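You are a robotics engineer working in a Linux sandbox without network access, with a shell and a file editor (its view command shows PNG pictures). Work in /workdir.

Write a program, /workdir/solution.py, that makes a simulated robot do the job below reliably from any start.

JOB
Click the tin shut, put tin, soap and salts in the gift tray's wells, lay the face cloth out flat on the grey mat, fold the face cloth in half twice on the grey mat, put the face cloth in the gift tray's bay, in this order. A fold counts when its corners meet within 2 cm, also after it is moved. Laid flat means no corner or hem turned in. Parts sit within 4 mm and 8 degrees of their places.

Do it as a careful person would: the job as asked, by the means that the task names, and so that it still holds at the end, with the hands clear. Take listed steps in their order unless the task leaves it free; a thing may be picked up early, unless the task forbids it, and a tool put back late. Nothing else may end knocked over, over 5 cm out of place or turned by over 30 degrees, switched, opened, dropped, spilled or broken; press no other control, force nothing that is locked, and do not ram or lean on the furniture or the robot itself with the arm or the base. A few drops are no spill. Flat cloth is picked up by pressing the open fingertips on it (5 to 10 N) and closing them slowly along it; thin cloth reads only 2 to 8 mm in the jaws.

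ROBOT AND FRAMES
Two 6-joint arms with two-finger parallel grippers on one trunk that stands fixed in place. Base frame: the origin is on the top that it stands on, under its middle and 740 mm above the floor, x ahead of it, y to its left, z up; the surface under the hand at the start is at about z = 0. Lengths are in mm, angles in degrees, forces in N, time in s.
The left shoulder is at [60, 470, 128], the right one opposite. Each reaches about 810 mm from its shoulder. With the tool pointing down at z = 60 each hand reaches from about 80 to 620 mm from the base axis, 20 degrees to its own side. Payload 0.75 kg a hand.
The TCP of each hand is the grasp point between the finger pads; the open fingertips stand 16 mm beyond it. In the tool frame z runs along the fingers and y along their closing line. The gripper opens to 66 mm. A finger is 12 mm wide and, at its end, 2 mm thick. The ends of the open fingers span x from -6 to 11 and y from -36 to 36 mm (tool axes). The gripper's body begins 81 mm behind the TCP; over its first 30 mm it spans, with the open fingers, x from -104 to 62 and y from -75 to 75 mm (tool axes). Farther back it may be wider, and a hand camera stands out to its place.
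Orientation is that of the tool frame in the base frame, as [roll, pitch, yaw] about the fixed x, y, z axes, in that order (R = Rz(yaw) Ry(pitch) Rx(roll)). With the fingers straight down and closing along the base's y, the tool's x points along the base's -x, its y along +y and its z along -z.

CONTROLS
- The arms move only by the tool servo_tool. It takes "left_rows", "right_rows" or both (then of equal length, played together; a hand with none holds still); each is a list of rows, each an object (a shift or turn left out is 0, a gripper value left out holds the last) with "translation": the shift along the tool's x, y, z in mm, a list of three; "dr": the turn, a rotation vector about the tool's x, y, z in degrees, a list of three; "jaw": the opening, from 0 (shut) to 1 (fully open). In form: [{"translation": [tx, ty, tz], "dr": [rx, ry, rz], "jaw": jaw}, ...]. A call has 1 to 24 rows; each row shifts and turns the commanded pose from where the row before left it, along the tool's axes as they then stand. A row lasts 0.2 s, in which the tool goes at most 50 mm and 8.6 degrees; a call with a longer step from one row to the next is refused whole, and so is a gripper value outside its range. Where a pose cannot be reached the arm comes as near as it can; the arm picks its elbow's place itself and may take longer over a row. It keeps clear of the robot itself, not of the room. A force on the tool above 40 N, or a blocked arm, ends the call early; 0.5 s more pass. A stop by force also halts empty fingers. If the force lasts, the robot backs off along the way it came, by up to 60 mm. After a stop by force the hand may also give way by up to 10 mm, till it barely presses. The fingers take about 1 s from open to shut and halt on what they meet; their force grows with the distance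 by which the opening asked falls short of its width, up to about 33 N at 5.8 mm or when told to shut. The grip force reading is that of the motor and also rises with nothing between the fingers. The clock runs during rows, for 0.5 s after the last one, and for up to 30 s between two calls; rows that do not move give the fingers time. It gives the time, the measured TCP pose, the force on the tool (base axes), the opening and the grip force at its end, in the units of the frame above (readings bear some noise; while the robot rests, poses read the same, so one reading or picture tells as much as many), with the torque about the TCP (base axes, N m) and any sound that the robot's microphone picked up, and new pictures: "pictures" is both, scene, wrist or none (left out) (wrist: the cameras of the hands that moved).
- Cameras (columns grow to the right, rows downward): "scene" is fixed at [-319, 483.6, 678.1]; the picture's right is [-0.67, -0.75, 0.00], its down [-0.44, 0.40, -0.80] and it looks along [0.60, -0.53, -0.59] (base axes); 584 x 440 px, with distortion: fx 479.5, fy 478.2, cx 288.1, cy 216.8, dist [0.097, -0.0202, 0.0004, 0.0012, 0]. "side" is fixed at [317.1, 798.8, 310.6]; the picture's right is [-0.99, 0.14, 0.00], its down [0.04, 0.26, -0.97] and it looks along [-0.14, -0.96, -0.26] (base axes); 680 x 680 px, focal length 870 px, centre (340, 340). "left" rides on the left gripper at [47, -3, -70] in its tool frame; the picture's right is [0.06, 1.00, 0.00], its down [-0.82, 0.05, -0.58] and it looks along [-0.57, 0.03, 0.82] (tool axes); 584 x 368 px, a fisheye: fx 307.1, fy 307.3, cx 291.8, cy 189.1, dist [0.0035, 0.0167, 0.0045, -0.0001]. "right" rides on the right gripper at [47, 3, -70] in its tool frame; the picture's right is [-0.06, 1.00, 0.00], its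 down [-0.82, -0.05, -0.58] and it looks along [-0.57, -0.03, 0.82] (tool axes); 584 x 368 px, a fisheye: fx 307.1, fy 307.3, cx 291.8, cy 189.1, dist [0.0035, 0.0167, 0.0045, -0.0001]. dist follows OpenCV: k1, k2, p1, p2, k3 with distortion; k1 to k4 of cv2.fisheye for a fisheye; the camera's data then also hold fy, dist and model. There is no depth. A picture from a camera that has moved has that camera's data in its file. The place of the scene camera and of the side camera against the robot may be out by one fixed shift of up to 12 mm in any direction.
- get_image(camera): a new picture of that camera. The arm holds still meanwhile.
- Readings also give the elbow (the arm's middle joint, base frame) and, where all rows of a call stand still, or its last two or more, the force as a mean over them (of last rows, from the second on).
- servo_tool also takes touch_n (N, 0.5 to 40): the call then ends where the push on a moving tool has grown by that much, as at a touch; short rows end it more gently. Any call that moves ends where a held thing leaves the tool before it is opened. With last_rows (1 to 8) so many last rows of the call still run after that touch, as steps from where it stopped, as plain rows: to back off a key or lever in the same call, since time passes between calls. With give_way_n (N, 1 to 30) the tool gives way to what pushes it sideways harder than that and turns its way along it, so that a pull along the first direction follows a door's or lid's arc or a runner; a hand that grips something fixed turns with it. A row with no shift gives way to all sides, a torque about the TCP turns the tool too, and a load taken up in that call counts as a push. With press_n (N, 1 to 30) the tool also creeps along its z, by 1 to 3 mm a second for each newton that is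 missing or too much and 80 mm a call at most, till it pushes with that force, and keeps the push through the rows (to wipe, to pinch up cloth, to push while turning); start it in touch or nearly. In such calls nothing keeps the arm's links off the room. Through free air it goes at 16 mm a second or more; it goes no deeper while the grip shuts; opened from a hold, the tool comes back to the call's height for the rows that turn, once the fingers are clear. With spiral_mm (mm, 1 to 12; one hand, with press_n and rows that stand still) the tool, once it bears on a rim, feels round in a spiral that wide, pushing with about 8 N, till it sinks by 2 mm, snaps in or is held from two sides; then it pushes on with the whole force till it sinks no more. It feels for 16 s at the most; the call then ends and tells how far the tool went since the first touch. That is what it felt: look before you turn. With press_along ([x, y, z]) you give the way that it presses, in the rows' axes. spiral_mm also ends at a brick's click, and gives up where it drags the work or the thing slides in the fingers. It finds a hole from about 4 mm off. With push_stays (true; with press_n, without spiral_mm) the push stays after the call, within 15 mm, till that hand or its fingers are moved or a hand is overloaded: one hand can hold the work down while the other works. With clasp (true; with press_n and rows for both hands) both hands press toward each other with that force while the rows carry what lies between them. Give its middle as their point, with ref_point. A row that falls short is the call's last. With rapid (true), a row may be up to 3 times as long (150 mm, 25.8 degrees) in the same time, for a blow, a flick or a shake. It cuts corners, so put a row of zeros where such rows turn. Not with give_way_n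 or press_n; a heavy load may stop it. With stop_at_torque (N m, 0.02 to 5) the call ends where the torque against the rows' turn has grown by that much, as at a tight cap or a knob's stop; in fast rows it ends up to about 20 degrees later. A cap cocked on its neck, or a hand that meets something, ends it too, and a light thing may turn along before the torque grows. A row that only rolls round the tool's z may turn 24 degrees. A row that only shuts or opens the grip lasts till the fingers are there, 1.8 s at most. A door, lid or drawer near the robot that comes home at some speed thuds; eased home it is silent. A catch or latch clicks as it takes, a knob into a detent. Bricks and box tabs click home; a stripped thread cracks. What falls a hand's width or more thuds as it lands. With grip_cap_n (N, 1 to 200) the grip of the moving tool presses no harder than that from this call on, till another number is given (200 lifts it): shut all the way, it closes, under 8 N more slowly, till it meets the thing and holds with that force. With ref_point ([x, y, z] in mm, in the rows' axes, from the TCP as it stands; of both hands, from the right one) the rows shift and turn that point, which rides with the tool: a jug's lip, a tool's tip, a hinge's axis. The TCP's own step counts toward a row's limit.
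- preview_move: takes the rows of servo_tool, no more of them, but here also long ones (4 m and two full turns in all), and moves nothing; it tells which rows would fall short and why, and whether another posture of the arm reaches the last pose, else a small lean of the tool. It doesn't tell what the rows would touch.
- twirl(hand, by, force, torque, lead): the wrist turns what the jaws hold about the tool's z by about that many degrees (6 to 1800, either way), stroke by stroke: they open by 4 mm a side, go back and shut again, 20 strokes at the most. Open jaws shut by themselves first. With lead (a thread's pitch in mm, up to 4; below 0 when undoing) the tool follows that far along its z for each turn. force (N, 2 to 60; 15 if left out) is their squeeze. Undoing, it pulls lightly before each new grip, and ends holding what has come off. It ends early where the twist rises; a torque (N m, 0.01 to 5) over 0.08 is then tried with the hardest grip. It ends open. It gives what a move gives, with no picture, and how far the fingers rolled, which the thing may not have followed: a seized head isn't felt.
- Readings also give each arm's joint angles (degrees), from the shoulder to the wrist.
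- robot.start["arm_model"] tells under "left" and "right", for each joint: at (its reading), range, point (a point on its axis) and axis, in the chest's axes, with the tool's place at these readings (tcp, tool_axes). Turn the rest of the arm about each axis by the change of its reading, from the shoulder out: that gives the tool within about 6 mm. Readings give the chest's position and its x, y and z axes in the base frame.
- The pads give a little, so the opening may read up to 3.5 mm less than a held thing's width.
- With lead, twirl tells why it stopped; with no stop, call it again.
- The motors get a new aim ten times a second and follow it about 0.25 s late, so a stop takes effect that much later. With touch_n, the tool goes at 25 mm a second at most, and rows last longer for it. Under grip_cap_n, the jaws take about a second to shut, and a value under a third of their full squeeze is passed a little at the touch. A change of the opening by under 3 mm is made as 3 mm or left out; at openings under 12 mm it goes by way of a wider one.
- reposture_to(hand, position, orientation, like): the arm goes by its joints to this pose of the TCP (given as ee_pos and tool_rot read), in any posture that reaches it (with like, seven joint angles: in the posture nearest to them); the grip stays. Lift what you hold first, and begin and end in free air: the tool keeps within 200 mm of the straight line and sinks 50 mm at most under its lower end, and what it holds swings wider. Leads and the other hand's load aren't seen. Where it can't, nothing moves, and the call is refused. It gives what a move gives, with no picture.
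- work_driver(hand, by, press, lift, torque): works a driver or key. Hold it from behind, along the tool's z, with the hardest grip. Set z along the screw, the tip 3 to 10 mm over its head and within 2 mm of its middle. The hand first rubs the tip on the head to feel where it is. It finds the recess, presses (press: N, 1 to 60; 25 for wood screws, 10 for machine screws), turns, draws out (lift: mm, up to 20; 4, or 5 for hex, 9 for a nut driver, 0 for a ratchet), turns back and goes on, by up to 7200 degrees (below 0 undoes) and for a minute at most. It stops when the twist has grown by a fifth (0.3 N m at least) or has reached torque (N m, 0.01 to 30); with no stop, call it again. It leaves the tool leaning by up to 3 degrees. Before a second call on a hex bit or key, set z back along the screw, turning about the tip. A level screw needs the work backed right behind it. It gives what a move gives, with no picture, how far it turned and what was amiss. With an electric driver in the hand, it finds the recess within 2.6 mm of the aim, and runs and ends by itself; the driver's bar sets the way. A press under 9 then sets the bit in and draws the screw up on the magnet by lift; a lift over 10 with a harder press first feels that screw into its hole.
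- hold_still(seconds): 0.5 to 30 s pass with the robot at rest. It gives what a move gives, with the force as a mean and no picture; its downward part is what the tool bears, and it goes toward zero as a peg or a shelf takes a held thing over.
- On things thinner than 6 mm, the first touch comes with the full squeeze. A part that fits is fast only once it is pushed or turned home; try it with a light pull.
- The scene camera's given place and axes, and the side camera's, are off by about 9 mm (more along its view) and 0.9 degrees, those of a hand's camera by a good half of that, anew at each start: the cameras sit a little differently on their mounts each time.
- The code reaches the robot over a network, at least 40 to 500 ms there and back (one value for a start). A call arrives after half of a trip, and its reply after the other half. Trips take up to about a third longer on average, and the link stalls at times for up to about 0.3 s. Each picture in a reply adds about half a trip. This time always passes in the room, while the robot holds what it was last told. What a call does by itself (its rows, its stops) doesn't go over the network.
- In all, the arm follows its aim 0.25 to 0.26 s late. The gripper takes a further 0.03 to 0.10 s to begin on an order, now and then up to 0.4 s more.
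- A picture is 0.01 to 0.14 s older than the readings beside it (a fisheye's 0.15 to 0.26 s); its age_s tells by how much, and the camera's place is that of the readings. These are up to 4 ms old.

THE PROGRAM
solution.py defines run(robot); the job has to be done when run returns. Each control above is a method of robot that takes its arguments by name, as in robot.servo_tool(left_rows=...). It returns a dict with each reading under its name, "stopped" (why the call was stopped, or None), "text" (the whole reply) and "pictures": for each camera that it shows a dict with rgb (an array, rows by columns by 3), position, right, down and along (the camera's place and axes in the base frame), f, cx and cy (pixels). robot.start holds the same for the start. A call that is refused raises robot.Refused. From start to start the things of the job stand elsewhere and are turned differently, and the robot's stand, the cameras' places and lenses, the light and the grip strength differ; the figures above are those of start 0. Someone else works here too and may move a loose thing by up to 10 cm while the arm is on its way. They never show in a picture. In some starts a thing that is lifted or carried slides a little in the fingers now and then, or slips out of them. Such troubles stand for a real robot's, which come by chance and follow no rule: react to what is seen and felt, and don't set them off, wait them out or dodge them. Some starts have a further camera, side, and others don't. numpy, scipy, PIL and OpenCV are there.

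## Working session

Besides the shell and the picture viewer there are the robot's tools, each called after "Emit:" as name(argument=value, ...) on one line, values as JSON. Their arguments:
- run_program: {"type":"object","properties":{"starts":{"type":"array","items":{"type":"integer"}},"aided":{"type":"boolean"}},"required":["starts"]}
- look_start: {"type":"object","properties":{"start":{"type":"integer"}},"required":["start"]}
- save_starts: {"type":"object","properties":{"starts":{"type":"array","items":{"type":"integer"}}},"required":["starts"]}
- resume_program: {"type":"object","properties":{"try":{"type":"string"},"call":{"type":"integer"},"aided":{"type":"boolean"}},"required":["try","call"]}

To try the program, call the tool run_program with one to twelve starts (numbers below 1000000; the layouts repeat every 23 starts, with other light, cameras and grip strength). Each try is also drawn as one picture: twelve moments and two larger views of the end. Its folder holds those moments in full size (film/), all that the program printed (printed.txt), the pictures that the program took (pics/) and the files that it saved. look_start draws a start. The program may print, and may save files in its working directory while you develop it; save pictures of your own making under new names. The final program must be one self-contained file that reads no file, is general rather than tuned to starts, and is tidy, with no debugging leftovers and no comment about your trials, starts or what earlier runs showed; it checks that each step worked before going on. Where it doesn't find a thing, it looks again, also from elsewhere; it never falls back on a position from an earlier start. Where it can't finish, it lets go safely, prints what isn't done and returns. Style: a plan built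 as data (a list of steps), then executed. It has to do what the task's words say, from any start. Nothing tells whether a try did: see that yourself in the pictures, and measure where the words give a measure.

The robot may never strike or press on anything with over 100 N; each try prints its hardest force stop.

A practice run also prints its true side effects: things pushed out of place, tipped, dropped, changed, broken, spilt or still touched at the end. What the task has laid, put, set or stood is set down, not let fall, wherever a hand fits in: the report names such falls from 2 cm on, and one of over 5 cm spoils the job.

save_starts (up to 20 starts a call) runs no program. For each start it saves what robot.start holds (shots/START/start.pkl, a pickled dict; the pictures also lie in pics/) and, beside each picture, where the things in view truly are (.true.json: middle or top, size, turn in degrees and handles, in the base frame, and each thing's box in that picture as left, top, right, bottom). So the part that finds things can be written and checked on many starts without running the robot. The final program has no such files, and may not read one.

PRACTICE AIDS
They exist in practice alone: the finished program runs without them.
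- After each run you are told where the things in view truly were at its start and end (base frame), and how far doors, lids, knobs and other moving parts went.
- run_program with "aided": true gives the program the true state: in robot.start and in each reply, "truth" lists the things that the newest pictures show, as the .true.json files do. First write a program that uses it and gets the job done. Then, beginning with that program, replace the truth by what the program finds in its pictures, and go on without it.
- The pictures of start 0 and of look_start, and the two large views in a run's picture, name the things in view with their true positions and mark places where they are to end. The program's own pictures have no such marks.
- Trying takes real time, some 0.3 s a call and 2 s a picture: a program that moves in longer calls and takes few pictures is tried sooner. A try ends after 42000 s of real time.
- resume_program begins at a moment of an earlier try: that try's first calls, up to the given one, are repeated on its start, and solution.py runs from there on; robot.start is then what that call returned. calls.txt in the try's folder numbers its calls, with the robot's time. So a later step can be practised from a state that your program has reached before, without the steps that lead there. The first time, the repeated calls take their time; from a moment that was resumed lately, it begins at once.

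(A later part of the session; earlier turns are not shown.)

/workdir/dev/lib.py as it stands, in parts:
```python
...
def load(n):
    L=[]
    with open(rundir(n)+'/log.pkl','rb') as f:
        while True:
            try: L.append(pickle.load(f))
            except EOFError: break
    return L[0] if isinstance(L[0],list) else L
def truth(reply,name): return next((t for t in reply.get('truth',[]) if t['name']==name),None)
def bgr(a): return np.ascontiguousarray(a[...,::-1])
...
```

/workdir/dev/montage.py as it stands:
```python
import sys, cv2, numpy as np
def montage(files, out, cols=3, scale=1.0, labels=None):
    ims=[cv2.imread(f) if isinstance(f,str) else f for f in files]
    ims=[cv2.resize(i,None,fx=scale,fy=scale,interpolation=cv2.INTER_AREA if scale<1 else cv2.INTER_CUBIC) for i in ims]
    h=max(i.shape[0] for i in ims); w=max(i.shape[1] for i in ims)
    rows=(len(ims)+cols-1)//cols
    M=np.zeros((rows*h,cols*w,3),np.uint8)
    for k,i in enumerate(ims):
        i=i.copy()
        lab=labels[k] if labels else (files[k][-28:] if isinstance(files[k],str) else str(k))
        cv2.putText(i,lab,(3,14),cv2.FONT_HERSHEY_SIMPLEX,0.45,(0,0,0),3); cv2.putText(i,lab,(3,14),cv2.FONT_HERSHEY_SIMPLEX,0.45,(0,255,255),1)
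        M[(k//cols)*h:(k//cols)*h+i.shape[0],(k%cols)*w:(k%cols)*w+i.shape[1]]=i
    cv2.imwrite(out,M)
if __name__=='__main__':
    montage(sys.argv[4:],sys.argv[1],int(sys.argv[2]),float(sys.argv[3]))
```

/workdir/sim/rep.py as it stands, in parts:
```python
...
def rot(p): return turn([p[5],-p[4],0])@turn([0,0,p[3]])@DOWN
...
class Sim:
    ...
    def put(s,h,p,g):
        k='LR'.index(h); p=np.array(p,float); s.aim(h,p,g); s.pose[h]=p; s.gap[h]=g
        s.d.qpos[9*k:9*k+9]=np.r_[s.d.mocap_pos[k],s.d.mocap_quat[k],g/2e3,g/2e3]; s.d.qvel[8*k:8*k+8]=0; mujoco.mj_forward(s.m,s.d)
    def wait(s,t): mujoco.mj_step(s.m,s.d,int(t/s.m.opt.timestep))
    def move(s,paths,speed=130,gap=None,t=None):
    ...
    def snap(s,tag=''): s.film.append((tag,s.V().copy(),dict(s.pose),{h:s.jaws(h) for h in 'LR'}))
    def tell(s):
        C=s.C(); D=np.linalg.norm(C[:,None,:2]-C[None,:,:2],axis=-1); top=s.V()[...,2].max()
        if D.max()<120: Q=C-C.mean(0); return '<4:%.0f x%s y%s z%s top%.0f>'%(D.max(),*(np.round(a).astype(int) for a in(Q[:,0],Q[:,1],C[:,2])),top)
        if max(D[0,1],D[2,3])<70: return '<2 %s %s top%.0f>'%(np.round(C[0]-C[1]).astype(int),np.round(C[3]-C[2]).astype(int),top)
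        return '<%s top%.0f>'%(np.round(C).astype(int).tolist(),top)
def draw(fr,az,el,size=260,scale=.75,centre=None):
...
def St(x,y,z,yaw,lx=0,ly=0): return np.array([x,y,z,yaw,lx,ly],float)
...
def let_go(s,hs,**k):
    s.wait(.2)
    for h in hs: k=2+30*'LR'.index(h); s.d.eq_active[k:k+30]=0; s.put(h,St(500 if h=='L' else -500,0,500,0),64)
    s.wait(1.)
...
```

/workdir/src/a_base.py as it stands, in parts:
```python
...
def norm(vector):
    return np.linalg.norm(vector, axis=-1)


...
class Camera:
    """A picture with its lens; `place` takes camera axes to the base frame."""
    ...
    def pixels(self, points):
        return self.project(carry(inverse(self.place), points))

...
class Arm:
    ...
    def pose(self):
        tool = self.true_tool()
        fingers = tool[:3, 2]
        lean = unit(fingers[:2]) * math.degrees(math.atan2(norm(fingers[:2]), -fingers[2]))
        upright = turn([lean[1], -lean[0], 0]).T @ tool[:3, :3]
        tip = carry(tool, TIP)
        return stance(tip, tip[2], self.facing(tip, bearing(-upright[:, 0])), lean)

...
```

View /workdir/tmp/m1.png

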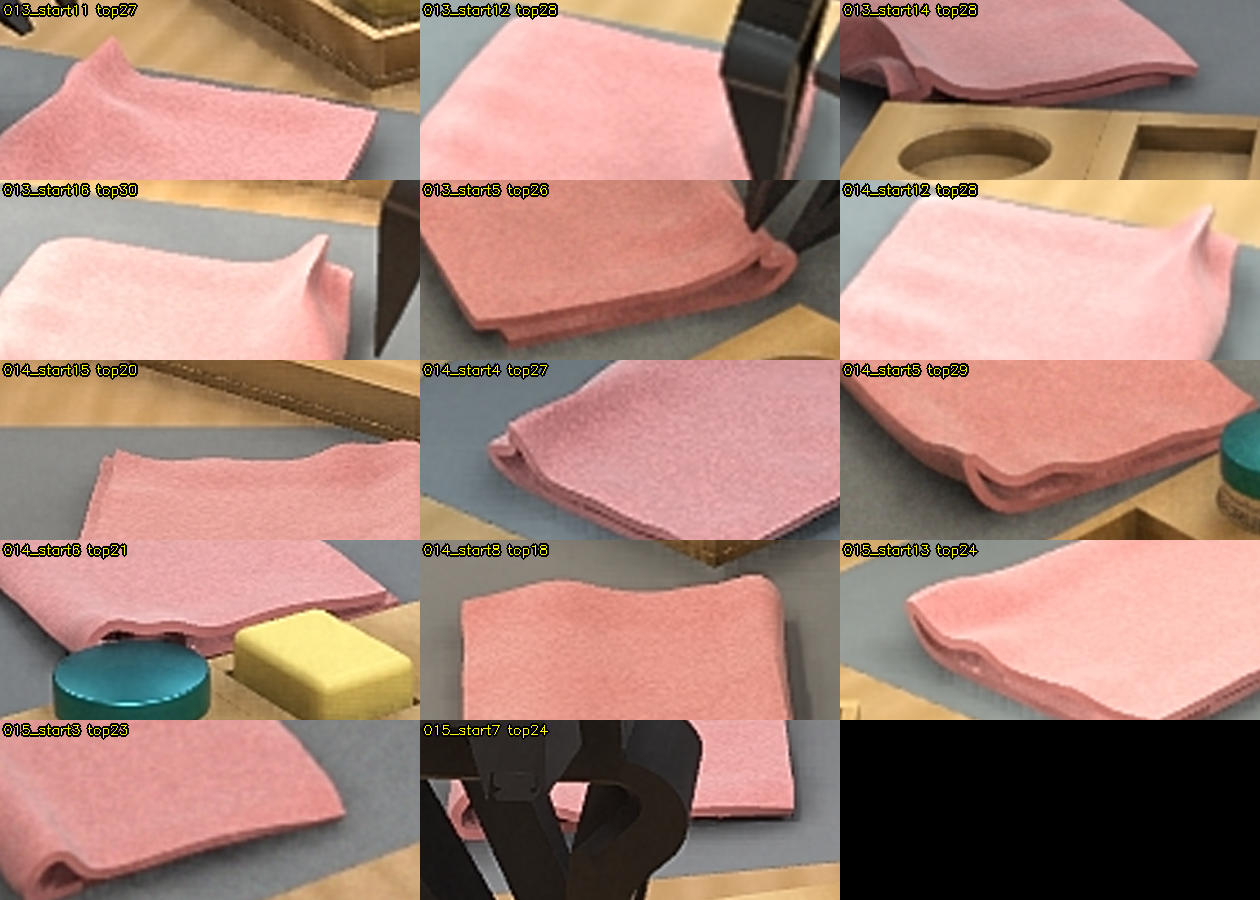

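```bash
cd /workdir
cd sim && cat >> rep.py <<'E'
def hold(s,grips,nodes,targets=None):
    """attach given nodes rigidly (optionally moving them to targets in the hand's frame)"""
    V=s.V().copy(); b0=s.m.body('c_0').id; E=[]
    for h,p in grips.items():
        s.put(h,p,8); R=rot(p); k=2+30*'LR'.index(h)
        for n,q in enumerate(nodes[h]):
            a0=(V[q]-p[:3])@R; a1=a0 if targets is None else np.array(targets[h][n],float)
            s.m.eq_obj2id[k]=b0+q[0]*s.N+q[1]; s.m.eq_data[k,:6]=np.r_[a0/1e3,0,0,0]; s.d.eq_active[k]=1; E.append((k,a0,a1)); k+=1
    if targets is not None:
        for u in np.linspace(0,1,50):
            for k,a0,a1 in E: s.m.eq_data[k,:3]=(a0+(a1-a0)*u)/1e3
            s.wait(.012)
def corner_nodes(s,c):
    N=s.N; i,j=[(0,0),(N-1,0),(N-1,N-1),(0,N-1)][c]; a,b=(1 if i==0 else -1),(1 if j==0 else -1)
    return [(i,j),(i+a,j),(i,j+b)]
def under(s,G,way,targets,L=270,run=250,h1=130,snap=True,zend=6):
    """G: grips (poses); way: direction of the body from the grip; targets(): final xy for each hand"""
    w=np.r_[way,0,0,0,0]; P={h:s.pose[h].copy() for h in G}; at=lambda p,a,z:np.r_[(p+w*a)[:2],z,p[3:]]
    s.move({h:[at(p,10,40),at(p,30,150),at(p,10,L+25)] for h,p in P.items()}); s.wait(.5); s.snap('hang')
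    s.move({h:[at(p,20,L+5),at(p,20+run*.3,L*.8),at(p,20+run*.7,h1+25),at(p,20+run,h1),at(p,20+run-55,h1)] for h,p in P.items()}); s.snap('half')
    T=targets(); r=h1
    s.move({h:[np.r_[T[h]+np.array(way)*r*(1-math.sin(a)),zend+(r-zend)*math.cos(a)*.9,P[h][3:]] for a in np.radians([15,30,45,60,75,90])] for h in G},speed=100); s.snap('down')
    let_go(s,G); s.snap('free')
E
cat > a3.py <<'E'
from rep import *
from multiprocessing import Pool
def job(kw):
    kw=dict(kw); mode=kw.pop('mode'); s=Sim(**kw); N=s.N; out=[mode,kw]
    G={'L':St(-122,122,3,135),'R':St(-122,-122,3,-135)}; hold(s,G,{'L':corner_nodes(s,3),'R':corner_nodes(s,0)})
    under(s,G,(1,0),lambda:{'L':s.C()[2,:2]+[18,-18],'R':s.C()[1,:2]+[18,18]},zend=9); out.append(s.tell()); s.film=s.film[-1:]
    C=s.C(); V=s.V(); c=(C[2]+C[3])/2
    if mode=='corner':
        G={'R':St(c[0]+18,c[1]-18,3,135)}; hold(s,G,{'R':corner_nodes(s,3)+corner_nodes(s,2)})
        under(s,G,(0,-1),lambda:{'R':s.C()[:2,:2].mean(0)+[18,-18]},zend=15,L=290)
    elif mode[:3]=='mid':
        k=int(mode[3]); p=St(V[k,-1,0],c[1]-10,3,0); G={'R':p}; hold(s,G,{'R':[(i,j) for i in(k,k+1,N-1-k,N-2-k) for j in(N-1,N-2)]})
        under(s,G,(0,-1),lambda:{'R':s.C()[:2,:2].mean(0)+p[:2]-c[:2]},zend=15)
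    else:
        m=N//2; f=V[m,-1].copy(); G={'R':St(c[0]+18,c[1]-18,3,135),'L':St(f[0]-18,f[1]-18,3,45)}
        hold(s,G,{'R':corner_nodes(s,3)+corner_nodes(s,2),'L':[(i,N-1) for i in(m-1,m,m+1)]+[(m,N-2)]})
        under(s,G,(0,-1),lambda:{'R':s.C()[:2,:2].mean(0)+[18,-18],'L':s.V()[m,0,:2]+[-18,-18]},zend=15)
    out.append(s.tell()); print(*out,flush=True); return [s.film[0],s.film[1],s.film[2],s.film[4]]
if __name__=='__main__':
    R=Pool(2).map(job,[dict(mode=m,young=y,N=N) for y,N in((3e3,11),(1e4,11),(3e3,15)) for m in('corner','mid1','mid2','two')],1)
    ims=[np.hstack([draw(r[0],-30,30,200,.6),draw(r[1],-20,10,200,.55),draw(r[2],-140,30,200,.6),draw(r[3],-140,30,200,.8),draw(r[3],0,90,200,.8)]) for r in R[4:]]
    cv2.imwrite('/workdir/tmp/m1.png',cv2.resize(np.vstack(ims),None,fx=.85,fy=.85,interpolation=cv2.INTER_AREA))
E
timeout 570 python3 a3.py 2>&1 | tail -14
```

```text
mid1 {'young': 3000.0, 'N': 11} <2 [3 0 6] [3 0 6] top14> <4:100 x[-40  33   9  -2] y[-24  44  -3 -18] z[ 3  3  9 13] top87>
corner {'young': 3000.0, 'N': 11} <2 [3 0 6] [3 0 6] top14> <4:56 x[-10  10  -5   5] y[ 13  29 -14 -27] z[ 3  9 12 20] top74>
two {'young': 3000.0, 'N': 11} <2 [3 0 6] [3 0 6] top14> <4:119 x[-67  35  23  10] y[-12  50  -3 -35] z[ 3  3 14 17] top62>
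mid2 {'young': 3000.0, 'N': 11} <2 [3 0 6] [3 0 6] top14> <[[-36, -28, 3], [45, 26, 3], [94, -39, 29], [46, -22, 32]] top79>
corner {'young': 10000.0, 'N': 11} <2 [3 0 6] [3 0 6] top14> <4:70 x[-21  22  -3   2] y[-12  44 -16 -16] z[ 3  3  9 15] top85>
mid1 {'young': 10000.0, 'N': 11} <2 [3 0 6] [3 0 6] top14> <4:118 x[-68  24  45  -1] y[-30  29   0   1] z[ 3  3 13  7] top65>
two {'young': 10000.0, 'N': 11} <2 [3 0 6] [3 0 6] top14> <4:110 x[-23  35   0 -12] y[ -1  51  -1 -48] z[ 3  3 10 10] top65>
mid2 {'young': 10000.0, 'N': 11} <2 [3 0 6] [3 0 6] top14> <4:119 x[-24  34   3 -13] y[  6  59 -15 -50] z[3 3 9 9] top113>
corner {'young': 3000.0, 'N': 15} <2 [3 1 6] [4 1 6] top14> <[[-173, 21, 3], [-36, 31, 17], [-93, 24, 18], [-97, 1, 22]] top49>
mid1 {'young': 3000.0, 'N': 15} <2 [3 1 6] [4 1 6] top14> <4:39 x[-6 13 -9  3] y[  4  18 -14  -7] z[ 3 11  8 10] top66>
mid2 {'young': 3000.0, 'N': 15} <2 [3 1 6] [4 1 6] top14> <4:43 x[-10  14   7 -11] y[-12  19   8 -16] z[2 3 7 9] top49>
two {'young': 3000.0, 'N': 15} <2 [3 1 6] [4 1 6] top14> <4:43 x[-11  11   3  -3] y[ -3  24  -4 -17] z[ 2  3  7 12] top44>
```

View /workdir/tmp/m1.png

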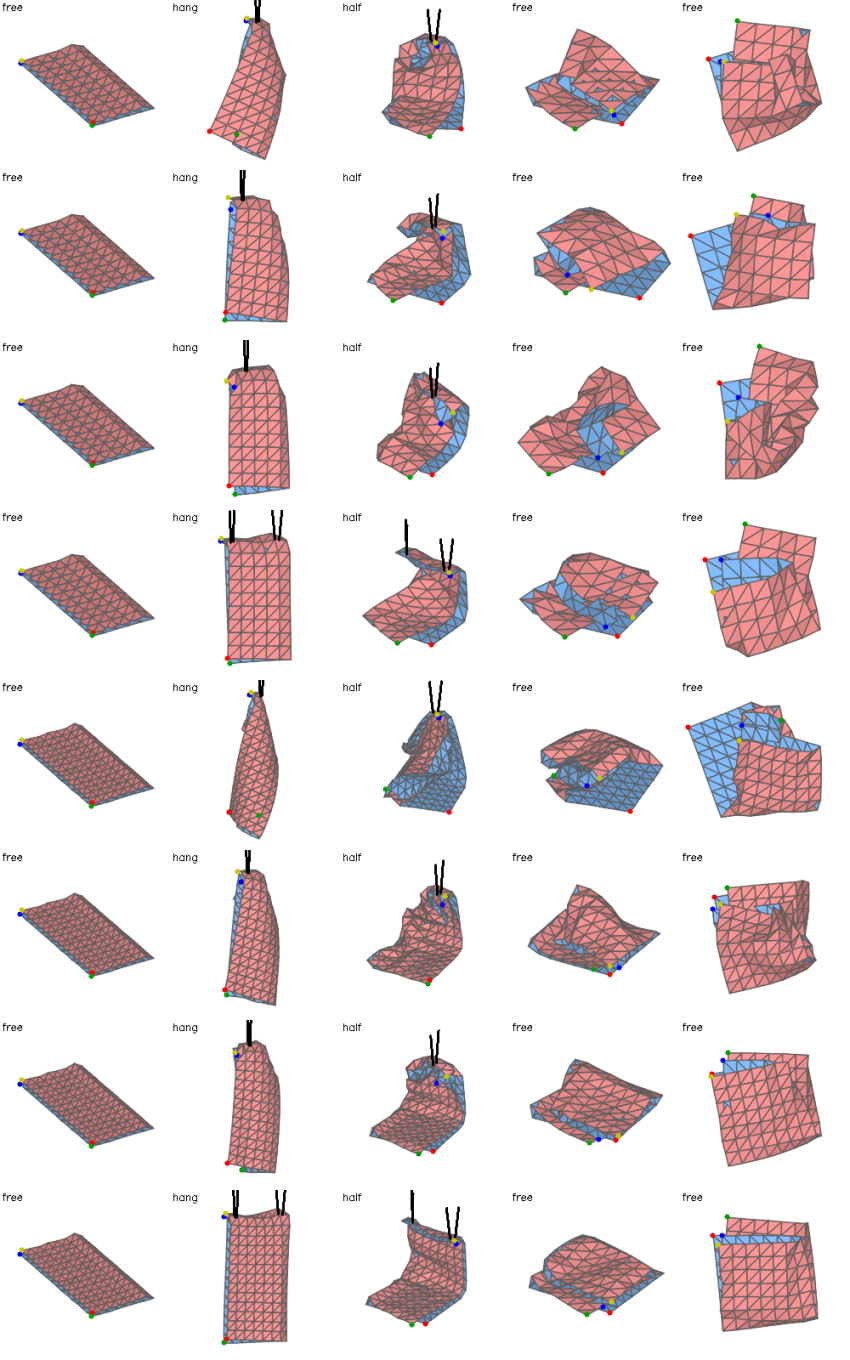

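```bash
cd /workdir/sim && cat >> rep.py <<'E'
def strip_state(**kw):
    s=Sim(**kw); G={'L':St(-122,122,3,135),'R':St(-122,-122,3,-135)}; hold(s,G,{'L':corner_nodes(s,3),'R':corner_nodes(s,0)})
    under(s,G,(1,0),lambda:{'L':s.C()[2,:2]+[18,-18],'R':s.C()[1,:2]+[18,18]},zend=9); s.film=[]; return s
def over(s,G,way,T,zend,l0,l1,H=110,n=8):
    P={h:s.pose[h].copy() for h in G}; way=np.array(way,float); paths={}
    for h,p in P.items():
        paths[h]=[np.r_[p[:2]+(T[h]-p[:2])*(1-math.cos(a))/2,p[2]+(zend-p[2])*a/math.pi+H*math.sin(a),p[3],way*(l0+(-l1-l0)*min(1,a/2.6))] for a in np.linspace(0,math.pi,n+1)[1:]]
    s.move({h:q[:n//2] for h,q in paths.items()},speed=110); s.snap('mid'); s.move({h:q[n//2:] for h,q in paths.items()},speed=110); s.snap('down')
E
cat > a4.py <<'E'
from rep import *
from multiprocessing import Pool
def job(kw):
    kw=dict(kw); mode=kw.pop('mode'); s=strip_state(**kw); N=s.N; out=[mode,kw]; m=N//2
    C=s.C(); V=s.V().copy(); c=(C[2]+C[3])/2; b=(C[0]+C[1])/2; h=280/(N-1)
    # ideal face grip on the last row of nodes only (free to swing), or two rows with the hand turning 180
    if mode=='two':
        G={'R':St(c[0],c[1],6,90),'L':St(V[m,-1,0],c[1],6,90)}; hold(s,G,{'R':[(0,N-1),(N-1,N-1)],'L':[(m,N-1)]}); T={'R':b[:2],'L':V[m,0,:2]}
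    else:
        k=int(mode[3]); p=St(V[k,-1,0],c[1],6,90); G={'R':p}; hold(s,G,{'R':[(i,N-1) for i in(k,k+1,N-1-k,N-2-k)]}); T={'R':np.array([p[0],b[1]])}
    over(s,G,(0,-1),T,20,90,90); out.append(s.tell()); let_go(s,G); s.snap('free')
    out.append(s.tell()); print(*out,flush=True); return s.film
if __name__=='__main__':
    R=Pool(2).map(job,[dict(mode=m,young=y,N=N,solref=sr) for y,N,sr in((3e3,11,'.01 1'),(1e4,11,'.02 1'),(3e3,13,'.02 1'),(3e3,15,'.01 1')) for m in('mid0','mid1','mid2','two')],1)
    ims=[np.hstack([draw(r[0],-70,20,200,.6),draw(r[2],-40,30,200,.9),draw(r[2],0,90,200,.9)]) for r in R]
    cv2.imwrite('/workdir/tmp/m1.png',np.hstack([np.vstack(ims[4:8]),np.vstack(ims[12:])]))
E
timeout 570 python3 a4.py 2>&1 | sort | tail -16
```

```text
mid0 {'young': 10000.0, 'N': 11, 'solref': '.02 1'} <4:26 x[ 8  0 -5 -3] y[-13  -1  10   4] z[13  3 26 25] top30> <4:31 x[10  2 -9 -3] y[-11   4  14  -8] z[ 8  3 16  6] top30>
mid0 {'young': 3000.0, 'N': 11, 'solref': '.01 1'} <4:24 x[ 7 -1 -5 -2] y[-12  -1  10   3] z[12  3 25 25] top64> <4:34 x[  9   1 -12   2] y[-11   1  16  -7] z[ 8  3 19 13] top49>
mid0 {'young': 3000.0, 'N': 13, 'solref': '.02 1'} <4:28 x[11  3 -8 -6] y[-11  -2   9   3] z[ 8  3 25 25] top55> <4:68 x[ 23  16 -26 -13] y[-19 -12  29   2] z[9 3 3 3] top70>
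mid0 {'young': 3000.0, 'N': 15, 'solref': '.01 1'} <4:40 x[ 14   1 -10  -5] y[-17  -7  15   9] z[ 3  3 25 25] top61> <4:92 x[ 25   2 -31   3] y[-34 -12  40   6] z[ 2  3  5 11] top57>
mid1 {'young': 10000.0, 'N': 11, 'solref': '.02 1'} <4:23 x[ 5 -1 -5  1] y[-9  3 12 -5] z[10  3 20 15] top35> <4:28 x[ 9  1 -6 -3] y[-10   4  14  -7] z[ 7  3 18 10] top29>
mid1 {'young': 3000.0, 'N': 11, 'solref': '.01 1'} <4:22 x[ 6 -2 -4  0] y[-9  3 10 -4] z[17  3 29 20] top54> <4:34 x[  9   1 -11   2] y[-11   1  16  -7] z[ 8  3 19 13] top49>
mid1 {'young': 3000.0, 'N': 13, 'solref': '.02 1'} <4:21 x[ 7  1 -8  0] y[-6  0  9 -2] z[ 8  3 28 11] top64> <4:35 x[ 14   5 -17  -2] y[-7 -5 10  2] z[9 3 3 6] top54>
mid1 {'young': 3000.0, 'N': 15, 'solref': '.01 1'} <4:15 x[ 4 -2 -6  4] y[-4 -3  8 -1] z[ 8  3 27 13] top62> <4:24 x[  8  -2 -11   5] y[-4 -8 11  1] z[ 9  3  3 14] top53>
mid2 {'young': 10000.0, 'N': 11, 'solref': '.02 1'} <4:49 x[ -8 -13 -12  33] y[-14  -4   6  13] z[ 9  3 26 14] top43> <4:49 x[ -6 -12 -14  31] y[-17  -4   6  15] z[ 9  3 28 15] top39>
mid2 {'young': 3000.0, 'N': 11, 'solref': '.01 1'} <4:74 x[ -8 -16 -16  41] y[-21 -10  -4  35] z[18  3 17 12] top45> <4:79 x[ -6 -13 -22  42] y[-25 -13   2  36] z[ 9  3 11 10] top50>
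mid2 {'young': 3000.0, 'N': 13, 'solref': '.02 1'} <4:45 x[ -4 -10 -15  29] y[-16  -5   6  14] z[ 9  3 23 11] top33> <4:40 x[  2  -6 -18  22] y[-19  -4  12  12] z[ 8  3 27 17] top35>
mid2 {'young': 3000.0, 'N': 15, 'solref': '.01 1'} <4:50 x[-10 -16  -8  33] y[-9 -2  3  8] z[ 8  3 15  9] top43> <4:48 x[ -3 -12 -16  31] y[-13  -1   5   9] z[10  3  8 16] top43>
two {'young': 10000.0, 'N': 11, 'solref': '.02 1'} <4:20 x[ 4 -2 -2  0] y[-10   1   8   2] z[ 7  3 26 24] top29> <4:28 x[ 8  0 -6 -2] y[-10   4  14  -8] z[ 9  3 19 13] top31>
two {'young': 3000.0, 'N': 11, 'solref': '.01 1'} <4:19 x[ 6 -2 -3  0] y[-9 -1  8  2] z[ 9  3 26 25] top61> <4:20 x[ 7  0 -4 -3] y[-11  -1   5   7] z[ 8  3 20 14] top59>
two {'young': 3000.0, 'N': 13, 'solref': '.02 1'} <4:22 x[ 4 -3 -2  0] y[-12   2   8   2] z[ 7  3 25 25] top29> <4:22 x[ 4 -4 -1  2] y[-10   6  11  -7] z[ 7  3 19 12] top24>
two {'young': 3000.0, 'N': 15, 'solref': '.01 1'} <4:14 x[ 4 -2 -3  1] y[-6  0  6  0] z[ 9  3 25 25] top34> <4:38 x[ 11   3 -10  -4] y[-15  -8  18   5] z[ 8  3 16  8] top44>
```

View /workdir/tmp/m1.png

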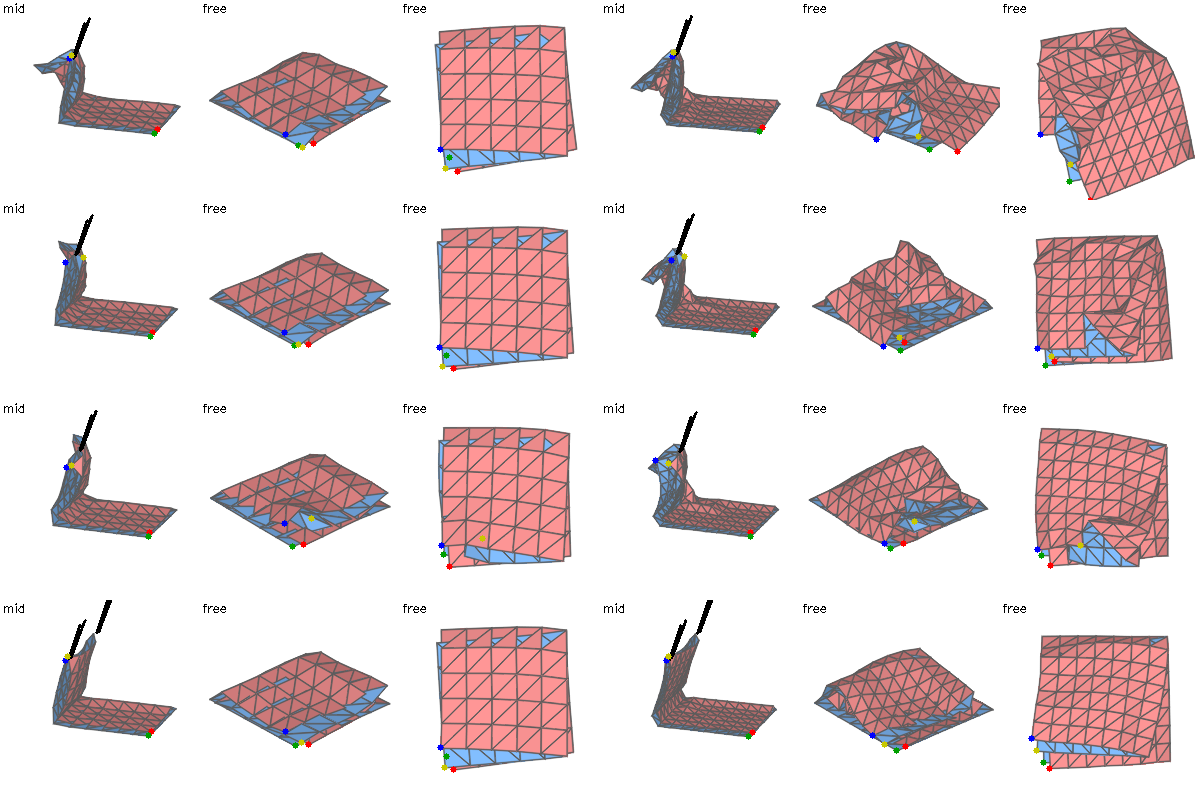

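```bash
cd /workdir && python3 - <<'E'
exec(open('/workdir/dev/lib.py').read())
ims=[];labs=[]
for d in ['runs/014_start%d'%s for s in (5,4,12,6,8,15)]+['runs/015_start%d'%s for s in (3,13,7)]:
    L=load(d); got=0
    for i,c in enumerate(L):
        P=(c['out'].get('pictures') or {}); pic=P.get('side') or P.get('scene'); t=truth(c['out'],'face cloth')
        if pic is None or not t or i==0: continue
        C=np.array(t['own_corners']); D=norm(C[:,None,:2]-C[None,:,:2])
        if not(D.max()<95 and t['top_z']<60 and t['lies_open']<0.4): continue
        prev=next(x for x in L[i::-1] if 'right_ee_pos' in x['out'])['out']
        if prev['right_ee_pos'][2]<90: continue
        cam=Camera(pic); p=np.array(t['centre']); r=115
        u,v=cam.pixels(p); r=cam.focal[0]*r/norm(p-cam.place[:3,3]); h=130
        M=np.array([[210/r,0,210-u*210/r],[0,210/r,h-v*210/r]]); ims.append(cv2.warpAffine(bgr(pic['rgb']),M,(420,2*h),flags=cv2.INTER_CUBIC)); labs.append(d[5:]+' top%.0f D%.0f'%(t['top_z'],D.max())); break
montage(ims[:15],'/workdir/tmp/m1.png',3,1,labs); print(len(ims))
E
```

```text
8
```

View /workdir/tmp/m1.png

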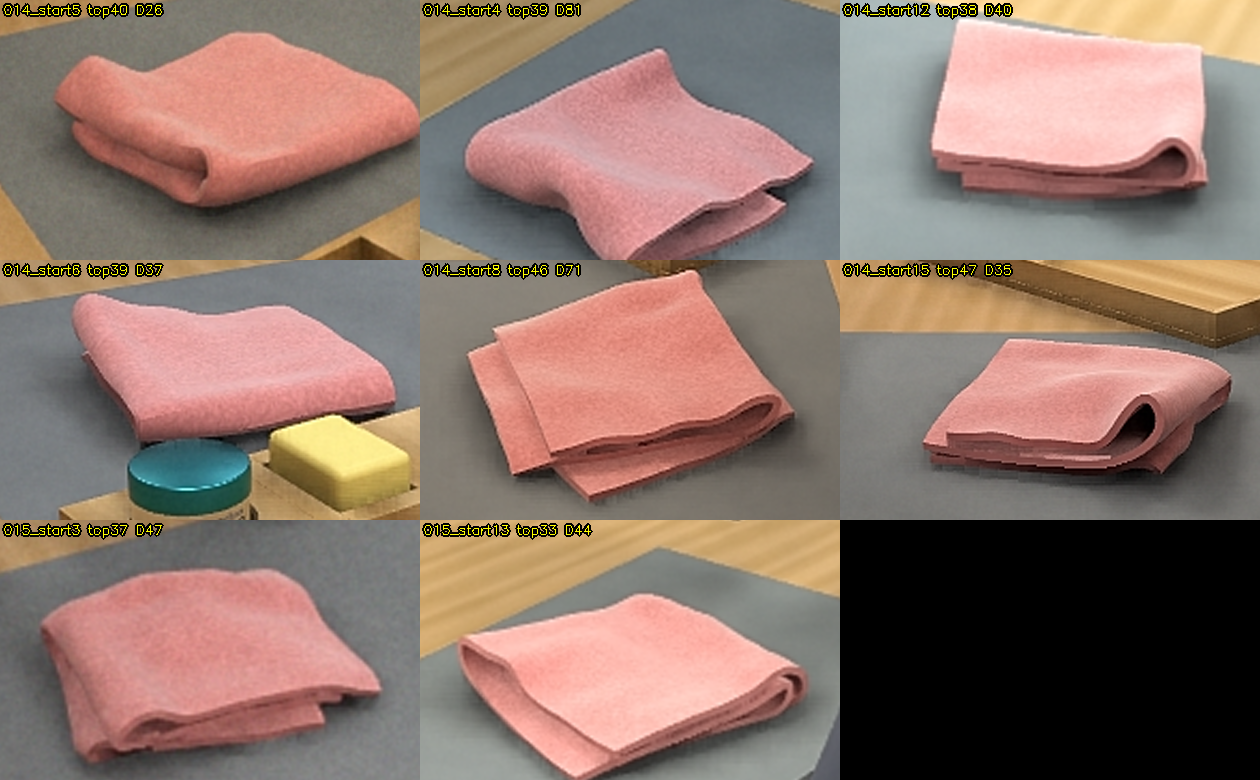

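```bash
cd /workdir && ls -la . src dev sim && wc -l src/*.py
```

```text
.:
total 160
drwxr-xr-x  10 agent agent   4096 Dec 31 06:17 .
drwxr-xr-x  22 root  root    4096 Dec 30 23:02 ..
drwxr-xr-x   2 agent agent   4096 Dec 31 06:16 dev
drwxr-xr-x   2 agent agent   4096 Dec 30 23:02 pics
drwxr-xr-x 115 agent agent   4096 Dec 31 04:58 runs
drwxr-xr-x  22 agent agent   4096 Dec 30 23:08 shots
drwxr-xr-x   2 agent agent   4096 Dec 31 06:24 sim
-rw-r--r--   1 agent agent 117251 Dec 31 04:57 solution.py
drwxr-xr-x   2 agent agent   4096 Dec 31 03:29 src
drwxr-xr-x   3 agent agent   4096 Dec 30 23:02 start0
drwxr-xr-x   2 agent agent   4096 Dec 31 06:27 tmp

dev:
total 284
drwxr-xr-x  2 agent agent  4096 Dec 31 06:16 .
drwxr-xr-x 10 agent agent  4096 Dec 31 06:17 ..
-rwxr-xr-x  1 agent agent   291 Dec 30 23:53 build.sh
-rw-r--r--  1 agent agent 21135 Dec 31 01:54 cals.json
-rw-r--r--  1 agent agent 22640 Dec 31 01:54 cals.py
-rw-r--r--  1 agent agent  1365 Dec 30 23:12 e1.py
-rw-r--r--  1 agent agent  1408 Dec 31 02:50 e10.py
-rw-r--r--  1 agent agent  3364 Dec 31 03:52 e11.py
-rw-r--r--  1 agent agent  4982 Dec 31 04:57 e12.py
-rw-r--r--  1 agent agent  1213 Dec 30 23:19 e2.py
-rw-r--r--  1 agent agent  1592 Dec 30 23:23 e3.py
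-rw-r--r--  1 agent agent  1857 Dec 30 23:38 e4.py
-rw-r--r--  1 agent agent  4319 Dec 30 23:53 e5.py
-rw-r--r--  1 agent agent  1804 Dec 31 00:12 e6.py
-rw-r--r--  1 agent agent  2378 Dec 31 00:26 e7.py
-rw-r--r--  1 agent agent  4746 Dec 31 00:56 e8.py
-rw-r--r--  1 agent agent   422 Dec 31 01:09 e9.py
-rw-r--r--  1 agent agent  2584 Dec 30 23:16 geo.py
-rw-r--r--  1 agent agent  1037 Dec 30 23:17 kin.py
-rw-r--r--  1 agent agent  1683 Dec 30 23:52 lib.py
-rw-r--r--  1 agent agent  2006 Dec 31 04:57 logwrap.py
-rw-r--r--  1 agent agent  1916 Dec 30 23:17 matfit.py
-rw-r--r--  1 agent agent  1607 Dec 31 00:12 mkcal.py
-rw-r--r--  1 agent agent   909 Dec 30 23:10 montage.py
-rw-r--r--  1 agent agent   732 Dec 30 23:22 pics.py
-rw-r--r--  1 agent agent   913 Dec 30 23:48 seq.py
-rw-r--r--  1 agent agent  1236 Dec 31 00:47 stage.py
-rw-r--r--  1 agent agent   539 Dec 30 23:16 t1.py
-rw-r--r--  1 agent agent   639 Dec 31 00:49 t10.py
-rw-r--r--  1 agent agent  1098 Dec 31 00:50 t11.py
-rw-r--r--  1 agent agent   621 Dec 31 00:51 t12.py
-rw-r--r--  1 agent agent  1228 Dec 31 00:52 t13.py
-rw-r--r--  1 agent agent  1181 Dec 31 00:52 t14.py
-rw-r--r--  1 agent agent  1137 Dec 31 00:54 t15.py
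-rw-r--r--  1 agent agent  1388 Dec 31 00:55 t16.py
-rw-r--r--  1 agent agent   863 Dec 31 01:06 t17.py
-rw-r--r--  1 agent agent  1425 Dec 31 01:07 t18.py
-rw-r--r--  1 agent agent   854 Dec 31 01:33 t19.py
-rw-r--r--  1 agent agent  1677 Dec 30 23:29 t2.py
-rw-r--r--  1 agent agent  2063 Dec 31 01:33 t20.py
-rw-r--r--  1 agent agent  1662 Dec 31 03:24 t21.py
-rw-r--r--  1 agent agent   798 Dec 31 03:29 t22.py
-rw-r--r--  1 agent agent   495 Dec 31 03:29 t23.py
-rw-r--r--  1 agent agent  1527 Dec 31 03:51 t24.py
-rw-r--r--  1 agent agent  1095 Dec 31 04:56 t25.py
-rw-r--r--  1 agent agent  1046 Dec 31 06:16 t26.py
-rw-r--r--  1 agent agent  1829 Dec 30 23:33 t3.py
-rw-r--r--  1 agent agent  1601 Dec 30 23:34 t4.py
-rw-r--r--  1 agent agent  3066 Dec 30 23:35 t5.py
-rw-r--r--  1 agent agent  1353 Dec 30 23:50 t6.py
-rw-r--r--  1 agent agent   596 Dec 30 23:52 t7.py
-rw-r--r--  1 agent agent   762 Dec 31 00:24 t8.py
-rw-r--r--  1 agent agent  1092 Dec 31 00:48 t9.py
-rw-r--r--  1 agent agent   913 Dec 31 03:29 tell.py
-rw-r--r--  1 agent agent  3623 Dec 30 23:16 trayfit.py
-rw-r--r--  1 agent agent  7381 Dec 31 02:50 x.py
-rw-r--r--  1 agent agent  3108 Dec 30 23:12 xlib.py

sim:
total 40
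drwxr-xr-x  2 agent agent  4096 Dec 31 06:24 .
drwxr-xr-x 10 agent agent  4096 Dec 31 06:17 ..
-rw-r--r--  1 agent agent   362 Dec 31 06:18 MUJOCO_LOG.TXT
-rw-r--r--  1 agent agent   727 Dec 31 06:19 a1.py
-rw-r--r--  1 agent agent   713 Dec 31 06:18 a2.py
-rw-r--r--  1 agent agent  1704 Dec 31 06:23 a3.py
-rw-r--r--  1 agent agent  1207 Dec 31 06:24 a4.py
-rw-r--r--  1 agent agent 11562 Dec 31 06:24 rep.py

src:
total 112
drwxr-xr-x  2 agent agent  4096 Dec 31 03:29 .
drwxr-xr-x 10 agent agent  4096 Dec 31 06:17 ..
-rw-r--r--  1 agent agent 10604 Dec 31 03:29 a_base.py
-rw-r--r--  1 agent agent  4402 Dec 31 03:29 b_rig.py
-rw-r--r--  1 agent agent 11402 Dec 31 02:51 c_edges.py
-rw-r--r--  1 agent agent 12537 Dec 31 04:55 d_world.py
-rw-r--r--  1 agent agent  7074 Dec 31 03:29 e_cloth_view.py
-rw-r--r--  1 agent agent  7049 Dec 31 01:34 f_parts_view.py
-rw-r--r--  1 agent agent 18791 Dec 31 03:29 g_packer.py
-rw-r--r--  1 agent agent  6373 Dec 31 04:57 h_hands.py
-rw-r--r--  1 agent agent  8478 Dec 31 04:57 i_folder.py
  270 src/a_base.py
   86 src/b_rig.py
  230 src/c_edges.py
  242 src/d_world.py
  142 src/e_cloth_view.py
  142 src/f_parts_view.py
  362 src/g_packer.py
  117 src/h_hands.py
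  167 src/i_folder.py
 1758 total
```

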